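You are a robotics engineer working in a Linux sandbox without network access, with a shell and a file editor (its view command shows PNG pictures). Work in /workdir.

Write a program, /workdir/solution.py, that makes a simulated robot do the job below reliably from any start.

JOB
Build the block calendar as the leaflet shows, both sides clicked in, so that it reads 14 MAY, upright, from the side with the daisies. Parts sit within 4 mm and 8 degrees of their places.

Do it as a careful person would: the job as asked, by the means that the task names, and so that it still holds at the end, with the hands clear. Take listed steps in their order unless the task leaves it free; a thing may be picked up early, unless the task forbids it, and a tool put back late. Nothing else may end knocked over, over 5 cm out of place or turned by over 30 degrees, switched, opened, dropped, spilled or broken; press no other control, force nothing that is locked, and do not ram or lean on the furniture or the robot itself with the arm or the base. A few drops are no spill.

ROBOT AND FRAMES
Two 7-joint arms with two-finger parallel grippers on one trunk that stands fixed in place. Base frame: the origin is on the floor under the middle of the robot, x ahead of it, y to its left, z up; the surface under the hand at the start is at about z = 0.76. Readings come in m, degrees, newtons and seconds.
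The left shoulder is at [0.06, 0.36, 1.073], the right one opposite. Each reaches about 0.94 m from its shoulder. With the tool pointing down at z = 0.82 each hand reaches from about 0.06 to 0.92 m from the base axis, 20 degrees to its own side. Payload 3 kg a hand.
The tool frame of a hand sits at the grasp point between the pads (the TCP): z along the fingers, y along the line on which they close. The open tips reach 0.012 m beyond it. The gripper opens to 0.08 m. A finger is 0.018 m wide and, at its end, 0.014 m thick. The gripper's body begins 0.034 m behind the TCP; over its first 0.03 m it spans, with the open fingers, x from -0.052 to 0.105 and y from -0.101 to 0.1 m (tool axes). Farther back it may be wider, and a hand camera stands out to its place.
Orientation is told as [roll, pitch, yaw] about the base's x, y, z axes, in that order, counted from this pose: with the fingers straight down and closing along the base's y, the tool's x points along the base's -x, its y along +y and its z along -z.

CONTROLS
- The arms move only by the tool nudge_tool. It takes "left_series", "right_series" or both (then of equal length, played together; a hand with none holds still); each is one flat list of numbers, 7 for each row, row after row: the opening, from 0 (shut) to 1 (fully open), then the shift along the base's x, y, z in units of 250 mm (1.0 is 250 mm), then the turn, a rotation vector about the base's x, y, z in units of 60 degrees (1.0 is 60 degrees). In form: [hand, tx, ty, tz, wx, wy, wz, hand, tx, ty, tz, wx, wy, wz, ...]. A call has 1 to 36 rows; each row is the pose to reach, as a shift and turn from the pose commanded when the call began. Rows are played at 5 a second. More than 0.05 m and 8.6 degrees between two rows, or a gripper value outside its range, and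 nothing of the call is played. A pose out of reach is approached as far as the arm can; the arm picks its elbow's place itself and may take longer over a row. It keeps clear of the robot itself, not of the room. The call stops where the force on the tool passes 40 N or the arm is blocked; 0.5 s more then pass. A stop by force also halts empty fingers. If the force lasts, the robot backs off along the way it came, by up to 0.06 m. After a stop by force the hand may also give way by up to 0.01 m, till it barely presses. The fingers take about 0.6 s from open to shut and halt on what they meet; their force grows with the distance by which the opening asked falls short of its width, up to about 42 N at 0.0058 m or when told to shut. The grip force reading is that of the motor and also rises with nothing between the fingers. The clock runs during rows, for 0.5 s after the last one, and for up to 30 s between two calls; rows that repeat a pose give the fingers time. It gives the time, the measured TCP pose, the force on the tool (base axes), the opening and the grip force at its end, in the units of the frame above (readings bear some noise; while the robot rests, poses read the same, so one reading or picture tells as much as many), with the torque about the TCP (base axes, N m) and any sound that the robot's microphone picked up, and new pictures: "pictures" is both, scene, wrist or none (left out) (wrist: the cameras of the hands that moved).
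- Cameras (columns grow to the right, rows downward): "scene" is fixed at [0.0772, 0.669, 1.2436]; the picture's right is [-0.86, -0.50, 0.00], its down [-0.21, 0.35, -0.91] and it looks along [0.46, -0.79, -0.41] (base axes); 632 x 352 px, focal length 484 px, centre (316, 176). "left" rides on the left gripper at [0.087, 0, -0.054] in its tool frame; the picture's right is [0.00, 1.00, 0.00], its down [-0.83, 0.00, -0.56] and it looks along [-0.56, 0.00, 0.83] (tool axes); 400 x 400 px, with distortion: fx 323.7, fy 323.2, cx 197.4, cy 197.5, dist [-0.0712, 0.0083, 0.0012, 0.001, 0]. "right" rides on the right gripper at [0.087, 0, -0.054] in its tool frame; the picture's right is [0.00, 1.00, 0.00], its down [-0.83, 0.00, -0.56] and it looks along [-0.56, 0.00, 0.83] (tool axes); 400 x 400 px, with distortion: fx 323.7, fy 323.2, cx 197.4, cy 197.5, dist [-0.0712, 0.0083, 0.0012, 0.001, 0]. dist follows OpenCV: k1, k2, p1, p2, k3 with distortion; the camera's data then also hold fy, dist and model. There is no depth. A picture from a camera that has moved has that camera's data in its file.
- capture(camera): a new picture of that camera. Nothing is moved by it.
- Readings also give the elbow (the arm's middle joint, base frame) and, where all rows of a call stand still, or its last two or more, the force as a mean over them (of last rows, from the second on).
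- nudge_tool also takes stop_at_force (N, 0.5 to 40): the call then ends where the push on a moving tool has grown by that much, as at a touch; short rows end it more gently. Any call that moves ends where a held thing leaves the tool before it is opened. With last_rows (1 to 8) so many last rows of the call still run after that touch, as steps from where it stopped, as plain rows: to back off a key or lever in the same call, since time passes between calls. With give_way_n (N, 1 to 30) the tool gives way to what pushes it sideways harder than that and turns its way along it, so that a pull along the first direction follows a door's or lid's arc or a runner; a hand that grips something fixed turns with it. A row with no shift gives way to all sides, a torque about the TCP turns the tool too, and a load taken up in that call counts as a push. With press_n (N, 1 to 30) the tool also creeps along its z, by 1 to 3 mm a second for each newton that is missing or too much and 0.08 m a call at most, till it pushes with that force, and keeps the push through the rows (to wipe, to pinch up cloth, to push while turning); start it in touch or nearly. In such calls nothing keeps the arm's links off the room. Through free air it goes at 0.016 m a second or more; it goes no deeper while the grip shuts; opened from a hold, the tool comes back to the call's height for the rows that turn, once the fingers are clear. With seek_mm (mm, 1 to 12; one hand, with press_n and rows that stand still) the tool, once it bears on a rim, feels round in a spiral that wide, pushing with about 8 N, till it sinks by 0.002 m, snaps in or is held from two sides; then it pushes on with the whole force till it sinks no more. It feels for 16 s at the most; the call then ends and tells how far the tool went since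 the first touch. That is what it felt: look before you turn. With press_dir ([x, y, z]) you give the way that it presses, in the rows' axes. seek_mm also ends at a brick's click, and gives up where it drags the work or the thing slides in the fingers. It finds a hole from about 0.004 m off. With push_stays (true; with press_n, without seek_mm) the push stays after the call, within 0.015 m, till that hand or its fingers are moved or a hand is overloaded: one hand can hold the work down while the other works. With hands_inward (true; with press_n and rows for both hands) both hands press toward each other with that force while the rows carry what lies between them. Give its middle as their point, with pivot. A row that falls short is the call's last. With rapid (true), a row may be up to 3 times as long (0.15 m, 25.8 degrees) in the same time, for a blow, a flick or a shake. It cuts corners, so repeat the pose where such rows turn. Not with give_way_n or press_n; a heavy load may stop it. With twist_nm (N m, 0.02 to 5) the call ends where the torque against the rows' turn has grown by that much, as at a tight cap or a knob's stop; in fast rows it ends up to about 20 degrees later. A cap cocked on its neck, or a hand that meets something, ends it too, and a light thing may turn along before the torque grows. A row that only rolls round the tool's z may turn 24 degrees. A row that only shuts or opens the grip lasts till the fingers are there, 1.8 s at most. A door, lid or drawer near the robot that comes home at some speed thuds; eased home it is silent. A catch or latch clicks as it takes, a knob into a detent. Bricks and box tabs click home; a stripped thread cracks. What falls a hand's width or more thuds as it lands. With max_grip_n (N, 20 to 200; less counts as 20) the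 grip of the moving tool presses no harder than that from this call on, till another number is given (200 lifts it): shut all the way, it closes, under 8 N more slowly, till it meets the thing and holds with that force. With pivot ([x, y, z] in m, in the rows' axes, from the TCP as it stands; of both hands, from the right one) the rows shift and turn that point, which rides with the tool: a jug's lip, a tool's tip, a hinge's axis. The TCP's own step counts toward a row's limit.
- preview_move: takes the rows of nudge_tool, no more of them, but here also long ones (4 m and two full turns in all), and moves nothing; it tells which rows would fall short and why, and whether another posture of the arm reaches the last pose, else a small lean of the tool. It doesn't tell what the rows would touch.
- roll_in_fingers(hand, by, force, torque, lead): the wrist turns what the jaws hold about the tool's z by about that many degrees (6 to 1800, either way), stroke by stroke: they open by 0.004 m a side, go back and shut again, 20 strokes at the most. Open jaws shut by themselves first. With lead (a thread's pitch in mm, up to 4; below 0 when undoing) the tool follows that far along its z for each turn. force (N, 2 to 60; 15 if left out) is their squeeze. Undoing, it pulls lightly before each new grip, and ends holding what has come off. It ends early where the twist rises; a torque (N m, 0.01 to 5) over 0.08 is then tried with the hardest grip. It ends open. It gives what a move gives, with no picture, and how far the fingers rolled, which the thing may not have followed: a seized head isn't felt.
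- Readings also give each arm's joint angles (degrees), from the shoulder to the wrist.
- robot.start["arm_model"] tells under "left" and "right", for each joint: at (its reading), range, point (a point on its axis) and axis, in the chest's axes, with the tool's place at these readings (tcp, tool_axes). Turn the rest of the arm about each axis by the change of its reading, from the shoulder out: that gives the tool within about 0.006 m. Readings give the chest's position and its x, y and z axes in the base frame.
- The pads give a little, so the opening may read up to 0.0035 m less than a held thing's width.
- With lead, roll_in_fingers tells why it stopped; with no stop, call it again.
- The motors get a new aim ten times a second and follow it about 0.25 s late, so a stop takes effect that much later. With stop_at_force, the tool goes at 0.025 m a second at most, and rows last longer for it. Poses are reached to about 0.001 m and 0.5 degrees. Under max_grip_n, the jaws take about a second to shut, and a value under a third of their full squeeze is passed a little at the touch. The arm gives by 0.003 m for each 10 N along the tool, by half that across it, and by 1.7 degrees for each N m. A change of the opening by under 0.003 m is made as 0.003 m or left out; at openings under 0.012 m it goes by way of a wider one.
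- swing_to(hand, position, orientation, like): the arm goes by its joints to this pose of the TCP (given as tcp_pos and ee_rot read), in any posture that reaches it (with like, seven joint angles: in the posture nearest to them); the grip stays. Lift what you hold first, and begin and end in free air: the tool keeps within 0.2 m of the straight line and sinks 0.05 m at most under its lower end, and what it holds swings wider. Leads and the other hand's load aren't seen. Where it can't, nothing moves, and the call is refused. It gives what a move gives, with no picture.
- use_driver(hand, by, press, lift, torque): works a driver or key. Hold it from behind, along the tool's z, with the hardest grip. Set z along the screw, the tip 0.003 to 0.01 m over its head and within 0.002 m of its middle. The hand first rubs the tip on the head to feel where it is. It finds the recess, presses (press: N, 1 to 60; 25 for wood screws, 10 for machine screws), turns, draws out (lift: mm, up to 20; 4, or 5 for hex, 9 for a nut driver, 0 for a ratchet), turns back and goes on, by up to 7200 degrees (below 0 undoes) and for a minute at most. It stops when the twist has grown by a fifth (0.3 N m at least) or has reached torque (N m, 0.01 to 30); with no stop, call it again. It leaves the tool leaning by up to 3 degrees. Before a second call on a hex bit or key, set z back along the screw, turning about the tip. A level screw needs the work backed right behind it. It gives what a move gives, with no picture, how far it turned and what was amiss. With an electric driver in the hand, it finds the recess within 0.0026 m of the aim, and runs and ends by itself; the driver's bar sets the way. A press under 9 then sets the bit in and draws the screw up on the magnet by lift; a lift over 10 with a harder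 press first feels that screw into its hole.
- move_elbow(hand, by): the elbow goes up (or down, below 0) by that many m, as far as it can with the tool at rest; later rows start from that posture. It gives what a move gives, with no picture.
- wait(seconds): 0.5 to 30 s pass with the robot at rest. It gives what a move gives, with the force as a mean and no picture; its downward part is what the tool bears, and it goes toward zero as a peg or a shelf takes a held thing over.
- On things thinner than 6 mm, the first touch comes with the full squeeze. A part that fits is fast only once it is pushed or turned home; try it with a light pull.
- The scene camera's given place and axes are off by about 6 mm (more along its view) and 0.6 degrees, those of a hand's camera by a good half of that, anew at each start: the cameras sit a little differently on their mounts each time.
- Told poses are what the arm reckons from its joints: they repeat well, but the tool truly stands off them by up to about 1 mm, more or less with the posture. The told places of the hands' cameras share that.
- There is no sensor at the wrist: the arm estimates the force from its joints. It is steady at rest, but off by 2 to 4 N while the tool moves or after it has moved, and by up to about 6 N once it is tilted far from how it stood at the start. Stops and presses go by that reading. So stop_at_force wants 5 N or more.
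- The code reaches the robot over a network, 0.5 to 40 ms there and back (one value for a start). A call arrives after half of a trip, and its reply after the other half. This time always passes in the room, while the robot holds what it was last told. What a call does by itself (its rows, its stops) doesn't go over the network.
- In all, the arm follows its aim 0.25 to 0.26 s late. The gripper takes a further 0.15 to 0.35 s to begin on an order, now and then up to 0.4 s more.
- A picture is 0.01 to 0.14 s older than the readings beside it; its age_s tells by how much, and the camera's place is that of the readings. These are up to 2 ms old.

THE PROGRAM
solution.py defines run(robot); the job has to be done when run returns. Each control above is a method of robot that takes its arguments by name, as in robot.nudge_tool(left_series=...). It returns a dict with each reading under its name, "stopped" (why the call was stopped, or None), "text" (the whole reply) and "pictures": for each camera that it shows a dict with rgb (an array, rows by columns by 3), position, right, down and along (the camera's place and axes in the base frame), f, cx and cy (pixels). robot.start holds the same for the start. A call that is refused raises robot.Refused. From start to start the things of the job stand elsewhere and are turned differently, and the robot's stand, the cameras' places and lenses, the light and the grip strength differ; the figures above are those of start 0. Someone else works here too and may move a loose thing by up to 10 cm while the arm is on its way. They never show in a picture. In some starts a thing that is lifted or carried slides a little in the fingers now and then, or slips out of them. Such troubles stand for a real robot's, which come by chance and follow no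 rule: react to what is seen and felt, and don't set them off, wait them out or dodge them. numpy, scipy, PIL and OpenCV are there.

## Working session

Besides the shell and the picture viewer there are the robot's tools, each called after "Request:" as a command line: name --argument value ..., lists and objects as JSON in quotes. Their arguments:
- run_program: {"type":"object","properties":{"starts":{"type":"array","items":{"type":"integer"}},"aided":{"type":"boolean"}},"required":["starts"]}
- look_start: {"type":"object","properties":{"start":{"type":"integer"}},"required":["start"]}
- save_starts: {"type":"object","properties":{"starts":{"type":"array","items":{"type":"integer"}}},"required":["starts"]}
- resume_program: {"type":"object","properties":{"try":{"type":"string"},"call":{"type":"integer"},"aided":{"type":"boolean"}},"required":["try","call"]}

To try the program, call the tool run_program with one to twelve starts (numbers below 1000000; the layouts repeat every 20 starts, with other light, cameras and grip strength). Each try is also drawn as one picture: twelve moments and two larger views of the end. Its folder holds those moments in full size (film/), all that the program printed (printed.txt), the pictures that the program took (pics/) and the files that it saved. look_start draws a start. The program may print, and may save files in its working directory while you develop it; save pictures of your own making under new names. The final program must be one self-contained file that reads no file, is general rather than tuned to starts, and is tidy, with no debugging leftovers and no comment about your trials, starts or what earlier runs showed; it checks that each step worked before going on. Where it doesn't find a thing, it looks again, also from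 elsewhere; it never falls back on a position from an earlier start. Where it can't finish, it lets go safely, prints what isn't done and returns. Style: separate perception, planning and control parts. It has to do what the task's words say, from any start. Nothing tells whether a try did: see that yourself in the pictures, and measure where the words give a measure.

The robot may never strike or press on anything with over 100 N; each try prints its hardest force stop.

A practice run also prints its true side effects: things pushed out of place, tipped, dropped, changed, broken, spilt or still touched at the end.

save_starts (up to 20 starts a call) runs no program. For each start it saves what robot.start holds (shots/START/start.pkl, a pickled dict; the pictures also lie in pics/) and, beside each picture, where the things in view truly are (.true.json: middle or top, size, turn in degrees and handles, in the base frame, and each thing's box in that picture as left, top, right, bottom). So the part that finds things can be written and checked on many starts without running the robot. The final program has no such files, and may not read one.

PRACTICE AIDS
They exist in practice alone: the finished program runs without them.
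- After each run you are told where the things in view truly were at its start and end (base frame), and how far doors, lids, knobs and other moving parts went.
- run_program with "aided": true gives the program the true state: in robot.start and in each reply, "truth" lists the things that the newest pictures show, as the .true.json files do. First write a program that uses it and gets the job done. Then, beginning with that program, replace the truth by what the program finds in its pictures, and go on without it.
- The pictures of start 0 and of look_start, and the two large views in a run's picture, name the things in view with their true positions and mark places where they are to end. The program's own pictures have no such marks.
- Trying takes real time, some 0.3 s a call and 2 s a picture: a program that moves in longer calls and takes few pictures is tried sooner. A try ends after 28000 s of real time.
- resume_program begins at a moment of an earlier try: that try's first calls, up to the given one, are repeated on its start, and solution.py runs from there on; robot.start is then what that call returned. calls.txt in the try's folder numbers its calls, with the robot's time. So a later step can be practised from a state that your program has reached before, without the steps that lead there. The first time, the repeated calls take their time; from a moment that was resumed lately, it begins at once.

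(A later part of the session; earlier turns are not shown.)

```bash
cd /workdir; cat src/22_mount.py src/23_marks.py src/50_cell.py
```

```text
class Mount:
    """How a hand's camera truly sits: a correction to the place that it is told to have."""

    def __init__(self):
        self.correction = np.eye(4)
        self.slack = 6 * MM

    def calibrate(self, pictures, scene, floor_doubt):
        """Makes pictures of the plinth from different sides agree. Returns its pose, or None."""
        plinth, blockers = scene.poses[PLINTH], scene.things(without=[PLINTH])
        doubts = spread((4, 4, 8), 0.6), spread((20, 20, floor_doubt / MM), (0.15, 0.15, 10))
        prior = np.diag(np.concatenate([np.diag(doubt) for doubt in doubts]) ** -2)
        level = BASE.resting(turn(EZ, heading(plinth[:, 0])), *plinth[:2, 3], scene.floor)
        for doubt, reach in ((spread(5, (1, 1, 2)), 24), (spread(1.5, 1), 8), (spread(1, 1), 6)):
            fits = [(picture, fit_edges(BASE, plinth, [picture], doubt, blockers, reach))
                    for picture in pictures]
            terms = [self._equations(picture, fit, plinth) for picture, fit in fits
                     if fit.support > 0.5]
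            if len(terms) < 4:
                break
            slopes, misfits = (np.array(field) for field in zip(*terms))
            drift = np.concatenate([twist_between(np.eye(4), self.correction),
                                    twist_between(level, plinth)])
            weights = np.ones(len(terms))
            for _ in range(5):
                change = np.linalg.solve(
                    np.einsum("n,nij,nik->jk", weights, slopes, slopes) + prior,
                    np.einsum("n,nij,ni->j", weights, slopes, misfits) - prior @ drift)
                left_over = np.linalg.norm(misfits - slopes @ change, axis=1)
                weights = 1 / (1 + (left_over / 4) ** 2)
            self.correction = self.correction @ twisted(np.eye(4), change[:6])
            plinth = twisted(plinth, change[6:])
        else:
            if (left_over < 5).sum() >= max(4, len(pictures) - 2):
                self.slack = 1.5 * MM
                return plinth
        self.correction = np.eye(4)
        return None

    @staticmethod
    def _equations(picture, fit, plinth):
        """How one sighting depends on the mount's and the plinth's errors, in its own sigmas."""
        axes, eye = picture.camera[:3, :3], picture.camera[:3, 3]
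        lever = np.cross(axes.T, plinth[:3, 3] - eye).T
        effect = np.block([[axes, lever], [np.zeros((3, 3)), axes]])
        scatter = np.linalg.inv(fit.information + np.eye(6)) + spread(0.25, 0.1) ** 2
        weight = np.linalg.inv(np.linalg.cholesky(scatter))
        return weight @ np.hstack([-effect, np.eye(6)]), weight @ twist_between(plinth, fit.pose)


DIGITS = """
....+++.... .....++.... ....+++.... ....+++.... ......+++.. ....+++.... .+++++++++.
..+#####... ...+###.... ..+#####+.. ..######+.. .....####.. ...#####+.. .#########.
..###+###.. ..#####.... .+##+++##+. .+##++###.. ....+####.. ..##+.+##.. .++++++###.
.+##...##.. .+#++##.... .+##...##+. .##+...##+. ....#####.. .+##...+... .......##..
.##+...##+. ....+##.... .......##+. .......##+. ...+#++##.. .##+....... ......+#+..
.##+...##+. ....+##.... ......+##+. ......###.. ...#+.+##.. .##++##+... ......##...
.##+...###. ....+##.... .....+###.. ....####... ..##..+##.. .########.. .....##+...
.##+...###. ....+##.... ....+###... ....####+.. .+#+..+##.. .###...##+. ....+##....
.##+...##+. ....+##.... ...+##+.... .......##+. .##...###.. .##+...###. ....##+....
.##+...##+. ....+##.... ..+##+..... .......###. +#########+ .##+...+##. ....##.....
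.+##...##.. ....+##.... .+##+...... .##+...###. +#########+ .+##...##+. ...+##.....
..##++###.. ..+.+##+... .####+++++. .####+###+. ......+##.. ..###+###.. ...###.....
..+#####... .#########. .#########. ..######+.. ......+##.. ...#####+.. ...###.....
....+++.... .+++++++++. .++++++++.. ....+++.... .......++.. ........... ...++......
"""
MONTHS = """
.....................+.......... ...+++..++...++.++...+..++++++.. .....++........+.......+....+...
....+##...##+...##+..##..+#+.... ...+##+.#+...##.##+..#+.##++++.. .....###.##...+#.##....##..+#+..
....+##+..##+..+###..+#+.##..... ....+#+.#+...##.###..#+.#+...... .....+##.##...##.##....+#++##...
....+###.+##+..+#+#+..####+..... .....#+.#+...##.###+.#+.##...... ......##.##...##.##.....####....
....+###+###+..##+##...###...... .....#+.#+...##.#++#+#+.#####+.. ......##.##...##.##......##+....
....+#+###+#+.+##+##...##+...... .....#+.#+...#+.#+.###+.##...... ......##.##...##.##......##.....
....+#+###+##.###+##+..##....... .+#++#+.##..+#+.#+..##+.##...... ...+++##.##+.+##.##+.....##.....
....+#++##+##+##...##..##+...... .+####..+####+..#+..+#+.######.. ...####+.+#####+.####++..##.....
.....+..+..+++++...++..++....... ................................ ....+++....+++....+++++...+.....
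"""


def glyphs(names, cell, drawing):
    """The drawn glyphs by name, each as its pixel's size and its picture, two pixels a cell."""
    columns = zip(*(line.split() for line in drawing.strip().splitlines()))
    inks = [np.float32([[".+#".index(sign) for sign in row] for row in rows]) for rows in columns]
    return {name: (cell / 2, cv2.resize(-ink, None, fx=2, fy=2)) for name, ink in zip(names, inks)}


GLYPHS = {**glyphs("0123467", 2 * MM, DIGITS), **glyphs(["MAY", "JUNE", "JULY"], 1 * MM, MONTHS)}


def mark_evidence(shape, frame, mark, picture, blockers):
    """Above 0 where the picture shows the mark on that face, below 0 where it shows another."""
    name, normal, up = mark
    pitch, glyph = GLYPHS[name]
    middle = normal * abs(shape.half @ normal)
    to_eye = apply(inverse(frame), picture.camera[:3, 3]) - middle
    sharpness = pitch * picture.lens[0, 0] * (to_eye @ normal) / (to_eye @ to_eye)
    if sharpness < 0.15:
        return 0.0
    sizes = np.add(glyph.shape, (4, round(4 * MM / pitch)))
    down, across = (np.arange(size) - (size - 1) / 2 for size in sizes)
    points = apply(frame, middle + pitch * (across[:, None] * np.cross(up, normal)
                                            - down[:, None, None] * up))
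    rows, columns = (np.round(np.linspace(3, size - 4, 6)).astype(int) for size in sizes)
    if picture.shows(points[np.ix_(rows, columns)].reshape(-1, 3), blockers).mean() < 0.85:
        return 0.0
    patch = sample(picture.rgb, picture.project(points)).sum(2)
    match = cv2.matchTemplate(patch, glyph, cv2.TM_CCOEFF_NORMED).max()
    return min(sharpness / 0.6, 1.0) * (max(match, 0.0) ** 2 - 0.4)


def read_marks(part, frame, pictures, blockers):
    """Turns a fitted pose so that the part's marks are where the pictures show them.

    Returns that pose and its lead over the next best way to turn it.
    """
    options = [frame @ same for same in part.shape.symmetries]
    scores = np.array([sum(mark_evidence(part.shape, option, mark, picture, blockers)
                           for mark in part.marks for picture in pictures) for option in options])
    second, best = np.argsort(scores)[-2:]
    return options[best], scores[best] - max(scores[second], 0.0)


class Cell:
    """Both hands and the scene: gets a hand somewhere safely and keeps the scene up to date."""

    CLOSE_UP = (0.15, 0.19)

    def __init__(self, robot):
        self.hands = [Hand(robot, "left"), Hand(robot, "right")]
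        self.first_pictures = [hand.picture(robot.start["pictures"][hand.name])
                               for hand in self.hands]
        self.scene = None
        self.active = self.hands[0]
        self.calendar_strayed = False

    def other(self, hand):
        return self.hands[1 - self.hands.index(hand)]

    def obstacles(self, hand):
        return self.scene.obstacles([hand.load.part] if hand.load else [])

    def route(self, hand, goal):
        other = self.other(hand)
        obstacles = Boxes.union([self.obstacles(hand), other.body().moved(other.aim)])
        waypoints = plan_route(hand.kinematics, hand.aim, goal, hand.body(), obstacles)
        if waypoints is None:
            raise Setback(f"the {hand.name} hand has no clear way")
        return waypoints

    def park(self, hand):
        home = tool_pose((0.42, 0.52 * hand.side, 1.05), 0)
        if distance_and_angle(hand.aim, home)[0] > 0.02:
            hand.travel(self.route(hand, home))

    def move(self, hand, goal):
        self.park(self.other(hand))
        self.active = hand
        hand.travel(self.route(hand, goal))

    def look_at(self, points, distances=CLOSE_UP, hands=None, earlier=(), without=(),
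                facing=None):
        """A picture that shows as much of the points as it can, unlike the earlier pictures."""
        scene, target, options = self.scene, np.mean(points, axis=0), []
        blockers = view_blockers(scene, without)
        for hand in hands or self.hands:
            frames = viewpoints(hand, target, distances, self.obstacles(hand))
            if hand is self.active and not earlier and aims_at(hand, target, max(distances)):
                frames = np.concatenate([frames, hand.aim[None]])
            cameras = frames @ hand.camera_on_tool
            hidden = np.array([blockers.hide(points, eye).mean() for eye in cameras[:, :3, 3]])
            costs = effort(hand, frames) + 25 * hidden + 4 * (hand is not self.active)
            if facing is not None:
                costs += 60 * (cameras[:, :3, 2] @ facing)
            for picture in earlier:
                costs += 40 * np.maximum(cameras[:, :3, 2] @ picture.camera[:3, 2] - 0.75, 0)
            options += zip(costs, itertools.repeat(hand), frames)
        for _, hand, frame in sorted(options, key=lambda option: option[0])[:8]:
            try:
                if distance_and_angle(frame, hand.aim) > (1 * MM, 0):
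                    self.move(hand, frame)
                return hand.look()
            except Setback:
                if hand.reply["stopped"]:
                    raise
        raise Setback("no hand gets a view")

    def look_at_front(self, earlier):
        """A picture that shows the calendar's date and month."""
        faces = np.array([(x, -13, z) for x in (-34, 0, 34) for z in (3, 20, 44)]) * MM
        return self.look_at(apply(self.scene.poses[PLINTH], faces), earlier=earlier,
                            facing=-self.scene.poses[PLINTH][:3, 1])

    def find_board(self):
        pictures = list(self.first_pictures)
        for ahead in (0.58, 0.7, 0.47):
            for hand in self.hands:
                hand.travel([hand.aim, tool_pose((ahead, 0.2 * hand.side, 1.14), 0, 18)])
                pictures.append(hand.look())
            board = find_board(pictures)
            if board is not None:
                self.scene = Scene(board)
                return
        raise Setback("the work board isn't in sight")

    def scan(self, hand, shift=0):
        """Pictures from above of the hand's half of the board."""
        spots = [(-hand.side * along, shift, 0) for along in (0.21, 0.04)]
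        return [self.look_at(apply(self.scene.board, [spot]), (0.3, 0.34), [hand])
                for spot in spots]

    def calibrate(self, hand, floor_doubt):
        """Finds the plinth and, from views all round it, how the hand's camera sits."""
        scene = self.scene
        for _ in range(3):
            overview = self.scan(hand)
            sighting = search(PLINTH, overview, scene)
            if sighting.merit < SEEN:
                overview = self.scan(hand, 0.04) + self.scan(self.other(hand), 0.04)
                sighting = search(PLINTH, overview, scene)
            if sighting.merit < SEEN:
                continue
            scene.poses[PLINTH] = sighting.pose
            pictures = []
            for view in calibration_views(hand, sighting.pose[:3, 3], scene.obstacles()):
                self.move(hand, view)
                pictures.append(hand.look())
            scene.poses[PLINTH] = facing_right(sighting.pose, pictures, scene)
            plinth = hand.mount.calibrate(pictures, scene, floor_doubt)
            if plinth is not None:
                scene.poses[PLINTH] = plinth
                floor = plinth[2, 3] - BASE.depth(np.eye(3))
                scene.move_board(shifted(scene.board, (floor - scene.floor) * EZ))
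                return overview
        raise Setback("the plinth isn't seen well enough")

    def survey(self):
        """Finds the board, sets up both cameras and notes where the parts lie."""
        self.find_board()
        scene = self.scene
        for side, seat in zip((RIGHT_SIDE, LEFT_SIDE), RACK_SEATS):
            scene.poses[side] = scene.rack @ seat
        pictures = self.calibrate(self.hands[0], 1 * MM) + self.calibrate(self.hands[1], 0.2 * MM)
        board = fit_edges(BOARD, scene.board, pictures, spread((4, 4, 0.1), (0.01, 0.01, 0.5)),
                          view_blockers(scene, []))
        scene.move_board(pose((*board.pose[:2, 3], scene.floor), levelled(board.pose[:3, :3])))
        self.observe(pictures)

    def observe(self, pictures, wanted=None):
        """Brings the scene up to date with the pictures. Returns the parts that they show."""
        scene, seen = self.scene, set()
        held = [hand.load.part for hand in self.hands if hand.load]
        calendar = track_calendar(scene.poses[PLINTH], pictures, scene)
        if calendar.support > 0.62 and calendar.length > 25:
            scene.move_plinth(calendar.pose)
            seen.add(PLINTH)
            self.calendar_strayed = False
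        elif calendar.support < 0.5 and calendar.length > 40:
            self.calendar_strayed = True
        for part in reversed(STEPS):
            if part in held or (part is not wanted and (part in scene.built or part.shape is SIDE)):
                continue
            if self._follow(part, pictures, part is wanted):
                seen.add(part)
        return seen

    def _follow(self, part, pictures, wanted):
        """Looks for the part where it was, and elsewhere in the pictures if it isn't there."""
        scene, known = self.scene, self.scene.poses.get(part)
        sighting = Sighting(None) if known is None else track(part, known, pictures, scene)
        if sighting.merit < (0.75 if wanted and part not in scene.built else SEEN):
            found = search(part, pictures, scene, None if wanted else known)
            if found.merit > max(sighting.merit + 0.1, SEEN if wanted or known is None else 0.75):
                sighting = max(found, track(part, found.pose, pictures, scene),
                               key=lambda option: option.merit + 0.05 * (option is not found))
                scene.read.discard(part)
                known = None
        if sighting.merit < SEEN:
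            if wanted and sighting.in_view > 0.7 and sighting.colour < 0.25:
                scene.forget(part)
            return False
        if wanted or sighting.in_view > 0.8 or known is None:
            scene.poses[part] = sighting.pose
        return True

    def hunt(self, part):
        """Looks for a part whose whereabouts aren't known: nearby first, then all over."""
        rounds = [lambda: [self.active.look()]] + [
            functools.partial(self.scan, hand, shift) for shift in (0, 0.07, -0.07)
            for hand in (self.active, self.other(self.active))]
        for take_pictures in rounds:
            if part in self.observe(take_pictures(), part):
                return
        raise Setback(f"the {part.name} isn't in sight")

    def locate(self, part):
        """Looks at the part from close by until its pose, and what it reads, are sure."""
        scene, pictures, suspect = self.scene, [], None
        for _ in range(7):
            if part not in scene.poses:
                self.hunt(part)
                pictures, suspect = [], scene.poses[part][:3, 3]
            before = scene.poses[part]
            picture = self.look_at(apply(before, part.shape.corners), earlier=pictures,
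                                   without=[part])
            pictures.append(picture)
            if part not in self.observe([picture], part):
                if len(pictures) > 2:
                    scene.forget(part)
                if part not in scene.poses and suspect is not None:
                    scene.refuted[part].append(suspect)
            elif distance_and_angle(before, scene.poses[part])[0] > 0.02:
                pictures = []
            elif self._sure_of(part, pictures):
                scene.refuted[part].clear()
                return
        raise Setback(f"the {part.name} isn't seen well enough")

    def _sure_of(self, part, pictures):
        """A part that seems to lean is believed only when seen so from two sides."""
        scene = self.scene
        if tilt(scene.poses[part]) > 2:
            if len(pictures) < 2:
                return False
            sighting = track(part, scene.poses[part], pictures, scene)
            if sighting.merit > SEEN:
                scene.poses[part] = sighting.pose
        return self.reads(part, pictures)

    def reads(self, part, pictures):
        """Sets the part's pose by its marks. Tells whether it is known which face is which."""
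        scene = self.scene
        if part.marks:
            frame, lead = read_marks(part, scene.poses[part], pictures, view_blockers(scene, [part]))
            surprise = part in scene.read and distance_and_angle(frame, scene.poses[part])[1] > 10
            if lead > READ[part.shape] * (2 if surprise else 1):
                scene.poses[part] = frame
                scene.read.add(part)
            elif lead > READ[part.shape]:
                scene.read.discard(part)
        return not part.marks or part in scene.read

    def locate_gift_box(self):
        """Looks behind the board's right corner, so that the hands may come closer there."""
        scene, pictures = self.scene, []
        corner = apply(scene.board, [(BOARD_SIZE[0] / 2 + 0.04, BOARD_SIZE[1] / 2 + 0.06, 0.04)])
        for _ in range(2):
            pictures.append(self.look_at(corner, (0.26, 0.32), earlier=pictures))
        sighting = search_gift_box(pictures, scene)
        if sighting.merit > SEEN:
            scene.gift_box = sighting.pose

    def locate_calendar(self):
        """Looks at the calendar, and for it if it has been moved."""
        scene, pictures = self.scene, []
        for distances in ((0.2, 0.3), (0.2, 0.3), (0.3, 0.38), (0.2, 0.3), (0.2, 0.3)):
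            pictures.append(self.look_at(apply(scene.poses[PLINTH], BASE.corners), distances,
                                         earlier=pictures, without=[PLINTH] + scene.built))
            if PLINTH in self.observe(pictures[-1:]):
                return
            sighting = search_calendar(pictures[-1], scene)
            if sighting.merit > 0.35:
                scene.move_plinth(sighting.pose)
                pictures = []
        raise Setback("the calendar isn't seen well enough")
```

```bash
cd /workdir; cat src/60_job.py src/40_control.py
```

```text
# ======================================================================================
# Job
# ======================================================================================

class Builder:
    """Does the leaflet's steps in order, and takes up again whatever didn't come off."""

    ROUNDS = 60
    SETBACKS = 12
    TOLERANCE = (2.5 * MM, 4.0)

    def __init__(self, robot):
        self.cell = Cell(robot)
        self.clicked = set()
        self.mishaps = collections.defaultdict(list)
        self.setbacks = collections.Counter()

    @property
    def scene(self):
        return self.cell.scene

    def missing(self):
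        return [part for part in STEPS if self.scene is None or part not in self.scene.built]

    def build(self):
        self.cell.survey()
        for _ in range(self.ROUNDS):
            part = next(iter(self.missing()), None)
            try:
                self.free_hands()
                if part is not None:
                    self.advance(part)
                elif self.inspect():
                    return
            except Setback as setback:
                print(f"Trying again: {setback}.")
                self.setbacks[part] += 1
                if self.setbacks[part] > self.SETBACKS:
                    raise
        raise Setback("it takes too many goes")

    def sits(self, part):
        twist = self.scene.misplacement(part)
        return (np.linalg.norm(twist[:3]) < self.TOLERANCE[0]
                and np.degrees(np.linalg.norm(twist[3:])) < self.TOLERANCE[1]
                and (part.shape is not SIDE or part in self.clicked))

    def advance(self, part):
        """Looks at the part and does the one thing that brings it nearer to its place."""
        cell, scene = self.cell, self.scene
        cell.locate(part)
        if cell.calendar_strayed:
            cell.locate_calendar()
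            cell.locate(part)
        if self.sits(part):
            scene.built.append(part)
            print(f"The {part.name} is in its place.")
        elif (plan := plan_push(part, scene, cell.hands)) is not None:
            self.push(part, plan)
        elif (other := in_the_way(part, scene, cell.hands)) is not None:
            cell.locate(other)
            self.transfer(other, self.planner(other).aside())
        else:
            self.transfer(part, self.planner(part).onward())

    def planner(self, part):
        return TransferPlanner(part, self.scene, self.cell.hands, self.mishaps[part])

    def transfer(self, part, options):
        if not options:
            if self.scene.gift_box is None:
                self.cell.locate_gift_box()
            raise Setback(f"there is no way to move the {part.name}")
        hand, grasp, width, target, final = options[0]
        attempt = (hand, self.scene.poses[part] @ grasp)
        try:
            self.pick(hand, part, grasp, width)
            self.put(hand, target, final)
        except Setback:
            self.mishaps[part].append(attempt)
            raise

    def pick(self, hand, part, grasp, width):
        cell, scene = self.cell, self.scene
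        planned = scene.poses[part]
        cell.move(hand, way_in(planned @ grasp)[0])
        picture = hand.look()
        if part not in cell.observe([picture], part):
            raise Setback(f"the {part.name} isn't where it was")
        cell.reads(part, [picture])
        distance, angle = distance_and_angle(planned, scene.poses[part])
        if distance > 8 * MM or angle > 8:
            raise Setback(f"the {part.name} isn't where it was")
        tool = scene.poses[part] @ grasp
        gap = widest_gap(tool, width, scene.obstacles([part]))
        if gap is None:
            raise Setback(f"there is no room for the fingers at the {part.name}")

        hand.set_gap(gap)
        if hand.feel(*way_in(tool)[1:]):
            hand.back_off()
            raise Setback(f"the hand touched something above the {part.name}")
        hand.set_gap(0)
        if not -3.5 * MM < hand.gap - width < 1.5 * MM:
            hand.set_gap(max(gap, hand.gap + SLACK))
            hand.back_off()
            raise Setback(f"the fingers didn't close on the {part.name}")
        hand.load = Load(part, inverse(grasp), width)
        hand.rise(lift_over(part, scene.poses[part], scene.things([part])))
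        hand.check_hold()

    def measure_load(self, hand):
        """Sees how the part sits in the fingers. Returns the parts that the picture shows."""
        cell, scene, part = self.cell, self.scene, hand.load.part
        hand.check_hold()
        picture = hand.look()
        sighting = track_load(part, picture.tool @ hand.load.pose, picture, scene)
        if sighting.support < SEEN:
            return set()
        hand.load = hand.load._replace(pose=inverse(picture.tool) @ sighting.pose)
        scene.poses[part] = sighting.pose
        return {part} | cell.observe([picture])

    def destination(self, part, planned):
        """The pose in which to let the part go in the calendar, as the calendar now stands."""
        scene = self.scene
        target = least_turned(scene.set_downs(part), planned)
        if part.shape is CUBE:
            shift = -0.3 * MM if part is PINK_CUBE else (scene.misplacement(PINK_CUBE)[0] - 1 * MM) / 2
            target = shifted(target, scene.poses[PLINTH][:3, 0] * shift)
        return target

    def put(self, hand, target, final):
        cell, scene, part = self.cell, self.scene, hand.load.part
        for _ in range(4):
            lift = lift_over(part, target, scene.things([part])) * EZ
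            cell.move(hand, shifted(target @ inverse(hand.load.pose), lift))
            seen = self.measure_load(hand)
            if part not in seen:
                raise Setback(f"the {part.name} doesn't sit in the fingers as it should")
            if final and PLINTH not in seen:
                cell.locate_calendar()
                target = self.destination(part, target)
                continue
            if final:
                target = self.destination(part, target)
            tool = target @ inverse(hand.load.pose)
            if not fits(hand, tool, hand.load.width + SLACK, scene.obstacles([part])):
                raise Setback(f"the hand has no room to set the {part.name} down")
            if distance_and_angle(hand.aim, shifted(tool, lift)) > (6 * MM, 0):
                continue
            if self.lower(hand, tool, lift, final):
                self.let_go(hand)
                return
            hand.rise(lift[2])
        raise Setback(f"the {part.name} doesn't go down into its place")

    def lower(self, hand, tool, lift, final):
        """Brings the held part down. Tells whether it arrived."""
        part, clicks = hand.load.part, hand.clicks
        way = [shifted(tool, lift - 3 * MM * EZ), shifted(tool, -0.5 * MM * EZ)]
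        if final and part is PINK_CUBE:
            inward = 2.5 * MM * self.scene.poses[PLINTH][:3, 0]
            way[:1] = [shifted(way[0], inward), shifted(tool, inward + 4 * MM * EZ),
                       shifted(tool, 3 * MM * EZ)]
        if final and part.shape is BAR:
            bar = AskewBar(part, tool @ hand.load.pose, self.scene)
            across = (bar.play + 1 * MM) * bar.lead * self.scene.poses[PLINTH][:3, 0]
            way[1:] = [shifted(tool, 1.5 * MM * EZ), shifted(tool, across + 1.5 * MM * EZ),
                       shifted(way[1], across)]
        hand.feel(*way, stride=3.5 * MM)
        hand.check_hold()

        def height():
            return hand.tool[2, 3] - tool[2, 3]

        if final and part.shape is SIDE:
            for force in (12, 18):
                if 7 * MM < height() < 12 * MM:
                    hand.press(force)
            if 7 * MM < height() < 12 * MM:
                hand.seek()
            for force in (27, 36):
                if height() < 7 * MM and hand.clicks == clicks:
                    hand.press(force)
            if hand.clicks > clicks:
                self.clicked.add(part)
            return part in self.clicked
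        if 5 * MM < height() < 15 * MM and (part.shape is SIDE or (part is ROOF and final)):
            hand.seek()
        return height() < 1.5 * MM

    def let_go(self, hand):
        part, scene = hand.load.part, self.scene
        scene.poses[part] = scene.settled(part, hand.tool @ hand.load.pose)
        gap = widest_gap(hand.aim, hand.load.width, scene.obstacles([part]))
        hand.set_gap(gap or hand.load.width + SLACK)
        hand.load = None
        hand.back_off()
        hand.set_gap(WIDEST_GAP)

    def push(self, part, plan):
        """Makes one stroke that takes a bar toward its place."""
        cell, scene, hand = self.cell, self.scene, plan.hand
        planned = next_stroke(part, scene)
        start, end = push_ends(planned, plan.tool)
        cell.move(hand, way_in(start)[0])
        if self.contradicts(hand.look(), part):
            raise Setback(f"the {part.name} isn't where it was")
        hand.set_gap(plan.gap)
        touched = hand.feel(*way_in(start)[1:])
        if not touched:
            hand.feel(end, force=10, stride=3 * MM)
            hand.glide(shifted(hand.aim, -2 * MM * planned.start[:3, 1]))
            scene.poses[part] = (
                shifted(scene.poses[part], (planned.length - 4.5 * MM) * planned.start[:3, 1])
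                if planned.sideways else part.nearest_variant(scene.place(part), scene.poses[part]))
        hand.back_off()
        hand.set_gap(WIDEST_GAP)
        if touched:
            raise Setback(f"the hand touched something beside the {part.name}")

    def contradicts(self, picture, part):
        """Tells whether the picture shows the calendar or the part other than they were seen."""
        cell, scene = self.cell, self.scene
        before = {thing: scene.poses[thing] for thing in (PLINTH, part)}
        cell.observe([picture], part)
        return cell.calendar_strayed or any(
            thing not in scene.poses or distance_and_angle(frame, scene.poses[thing])[0] > 3 * MM
            for thing, frame in before.items())

    def inspect(self):
        """Looks the finished calendar over from the daisies. What is amiss is to be done again."""
        cell, scene = self.cell, self.scene
        pictures = []
        for _ in range(3):
            pictures.append(cell.look_at_front(pictures))
            if PLINTH not in cell.observe(pictures[-1:]):
                cell.locate_calendar()
                pictures = []
                continue
            amiss = [part for part in STEPS if not self.looks_right(part, pictures)]
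            if not amiss:
                return True
        if pictures:
            del scene.built[scene.built.index(amiss[0]):]
            scene.read.difference_update(amiss)
        raise Setback("the calendar doesn't look as the leaflet shows")

    def looks_right(self, part, pictures):
        """Tells whether the part is in its place and reads right, as far as it shows at all."""
        scene = self.scene
        if part in (GREEN_BAR, ORANGE_BAR):
            return True
        sighting = track(part, scene.poses[part], pictures, scene)
        if sighting.support < SEEN or sighting.colour < 0.3:
            return False
        scene.poses[part] = sighting.pose
        blockers = view_blockers(scene, [part])
        return self.sits(part) and all(
            sum(mark_evidence(part.shape, sighting.pose, mark, picture, blockers)
                for picture in pictures) > 0 for mark in part.marks[:1])

    def free_hands(self):
        """Sets down what a hand still holds, or notes that it is gone."""
        for hand in self.cell.hands:
            if hand.load and not hand.lost_load:
                self.put_down(hand)
            if hand.load:
                self.scene.forget(hand.load.part)
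                hand.load = None
            if hand.opening < WIDEST_GAP:
                hand.set_gap(WIDEST_GAP)

    def put_down(self, hand):
        """Sets the held part down on the board; by feel alone if it isn't seen in the fingers."""
        scene, part = self.scene, hand.load.part
        scene.poses[part] = hand.aim @ hand.load.pose
        target = plan_put_down(hand, scene)
        self.cell.move(hand, shifted(target @ inverse(hand.load.pose), HOVER * EZ))
        self.measure_load(hand)
        tool = target @ inverse(hand.load.pose)
        if not fits(hand, tool, hand.load.width + SLACK, scene.obstacles([part])):
            tool = shifted(hand.aim, -HOVER * EZ)
        hand.feel(tool)
        self.let_go(hand)

    def finish(self):
        """Leaves both hands empty and out of the way."""
        for _ in range(3 * (self.scene is not None)):
            try:
                self.free_hands()
                for hand in (self.cell.active, self.cell.other(self.cell.active)):
                    self.cell.park(hand)
                return
            except Setback as setback:
                print(f"Clearing the hands again: {setback}.")


def run(robot):
    builder = Builder(robot)
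    try:
        builder.build()
        print("The calendar is built and reads 14 MAY.")
    except Setback as setback:
        print(f"Not finished, as {setback}. Not in place: "
              + ", ".join(part.name for part in builder.missing()) + ".")
    builder.finish()


# ======================================================================================
# Control
# ======================================================================================

class Setback(Exception):
    """A step didn't go as planned; looking and planning again may help."""


Load = collections.namedtuple("Load", "part pose width")


class Hand:
    """One arm with its gripper and its camera."""

    ROW_SHIFT, ROW_TURN, ROWS, CALL_TURN = 0.25, 60.0, 36, 150.0

    def __init__(self, robot, name):
        start = robot.start
        self.robot, self.name = robot, name
        chest = pose(start["chest position"], np.array(start["chest axes"]).T)
        self.kinematics = Kinematics(start["arm_model"][name], chest)
        self.mount = Mount()
        self.load = None
        self.clicks = 0
        self.side = np.sign(self.kinematics.shoulder[1])
        self._note(start)
        self.opening = min(self.gap, WIDEST_GAP)
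        self.aim, self._readings = self.tool, 1
        self.camera_on_tool = inverse(self.tool) @ camera_pose(start["pictures"][name])

    def _note(self, reply):
        angles = Rotation.from_euler("xyz", reply[self.name + "_ee_rot"], degrees=True)
        self.tool = pose(reply[self.name + "_tcp_pos"], angles.as_matrix() @ TOOL_DOWN)
        self.gap = reply[self.name + "_finger_gap"]
        self.reply = reply
        self.clicks += any(sound in str(reply.get("heard")) for sound in ("snap", "click"))

    def body(self):
        """The hand and what it carries, as boxes in the tool's frame."""
        carried = [self.load.part.shape.blocks.moved(self.load.pose)] if self.load else []
        return Boxes.union([hand_boxes(self.gap)] + carried)

    @property
    def lost_load(self):
        return self.load is not None and self.gap < self.load.width - 4 * MM

    def check_hold(self):
        if self.lost_load:
            raise Setback(f"the {self.load.part.name} slipped out of the fingers")

    def picture(self, shot):
        tool = camera_pose(shot) @ inverse(self.camera_on_tool)
        return Picture(shot, self.mount, tool, self.gap)

    def look(self):
        return self.picture(self.robot.capture(camera=self.name)["pictures"][self.name])

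    def _call(self, frames, **options):
        """One call of rows. Rows count from the pose last asked for, so that is kept as aim."""
        rows = []
        for frame in frames:
            twist = twist_between(self.aim, frame)
            rows += [self.opening / WIDEST_GAP, *twist[:3] / self.ROW_SHIFT,
                     *np.degrees(twist[3:]) / self.ROW_TURN]
        options[self.name + "_series"] = [round(float(value), 6) for value in rows]
        try:
            self._note(self.robot.nudge_tool(**options))
        except self.robot.Refused as refusal:
            raise Setback(f"the {self.name} hand refused a move ({refusal})") from refusal
        distance, angle = distance_and_angle(frames[-1], self.tool)
        if self.reply["stopped"] or "press_n" in options or distance > 4 * MM or angle > 3:
            self.aim, self._readings = self.tool, 1
            return False
        self._readings += 1
        share = max(1 / self._readings, 0.08)
        self.aim = twisted(frames[-1], share * twist_between(frames[-1], self.tool))
        return True

    def _play(self, frames, **options):
        """Runs the tool through the poses. Tells whether it got to the last one."""
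        frames = list(frames)
        while frames:
            count = 1
            while (count < min(len(frames), self.ROWS)
                   and distance_and_angle(self.aim, frames[count])[1] < self.CALL_TURN):
                count += 1
            if not self._call(frames[:count], **options):
                return False
            frames = frames[count:]
        return True

    def _eased(self, start, end, stride, angle):
        """The rows of one leg, short ones at its two ends."""
        count = self.kinematics.steps(start, end, stride, angle)
        lengths = np.concatenate([[0.35], np.ones(count - 1), [0.5, 0.15]])
        return list(self.kinematics.between(start, end, np.cumsum(lengths) / lengths.sum()))

    def travel(self, waypoints):
        """Goes along waypoints in free air, more gently with a load."""
        stride, angle = (0.022, 6.5) if self.load else (0.04, 8.0)
        frames = []
        for start, end in zip([self.aim] + waypoints[1:], waypoints[1:]):
            frames += self._eased(start, end, stride, angle)
        if not self._play(frames + frames[-1:]):
            self.check_hold()
            raise Setback(f"the {self.name} hand didn't get where it was going")

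    def glide(self, *goals):
        """Goes straight from pose to pose nearby."""
        self._play(frame for start, end in zip([self.aim, *goals], goals)
                   for frame in self._eased(start, end, 0.008, 3.0))

    def rise(self, height):
        self.glide(shifted(self.aim, height * EZ))

    def back_off(self):
        """Leaves the way it came in."""
        self.glide(*way_in(self.aim)[1::-1])

    def feel(self, *goals, force=7.0, stride=5 * MM):
        """Goes slowly through the poses, until it touches something. Tells whether it did."""
        frames = self.kinematics.along([self.aim, *goals], stride, 1.5)
        return not self._play([*frames, frames[-1]], stop_at_force=force)

    def set_gap(self, gap):
        self.opening = float(np.clip(gap, 0, WIDEST_GAP))
        self._call([self.aim])
        self._call([self.aim] * 2)

    def press(self, force):
        """Pushes down until that force is met, and eases off again."""
        self.feel(shifted(self.aim, -0.035 * EZ), force=force, stride=1.3 * MM)

    def seek(self):
        """Bears lightly on a rim and feels round for the hole. Eases off at the end."""
        self._call([self.aim] * 3, press_n=10, press_dir=[0, 0, -1], seek_mm=3)
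        if not self.reply["stopped"]:
            self.press(5)
```

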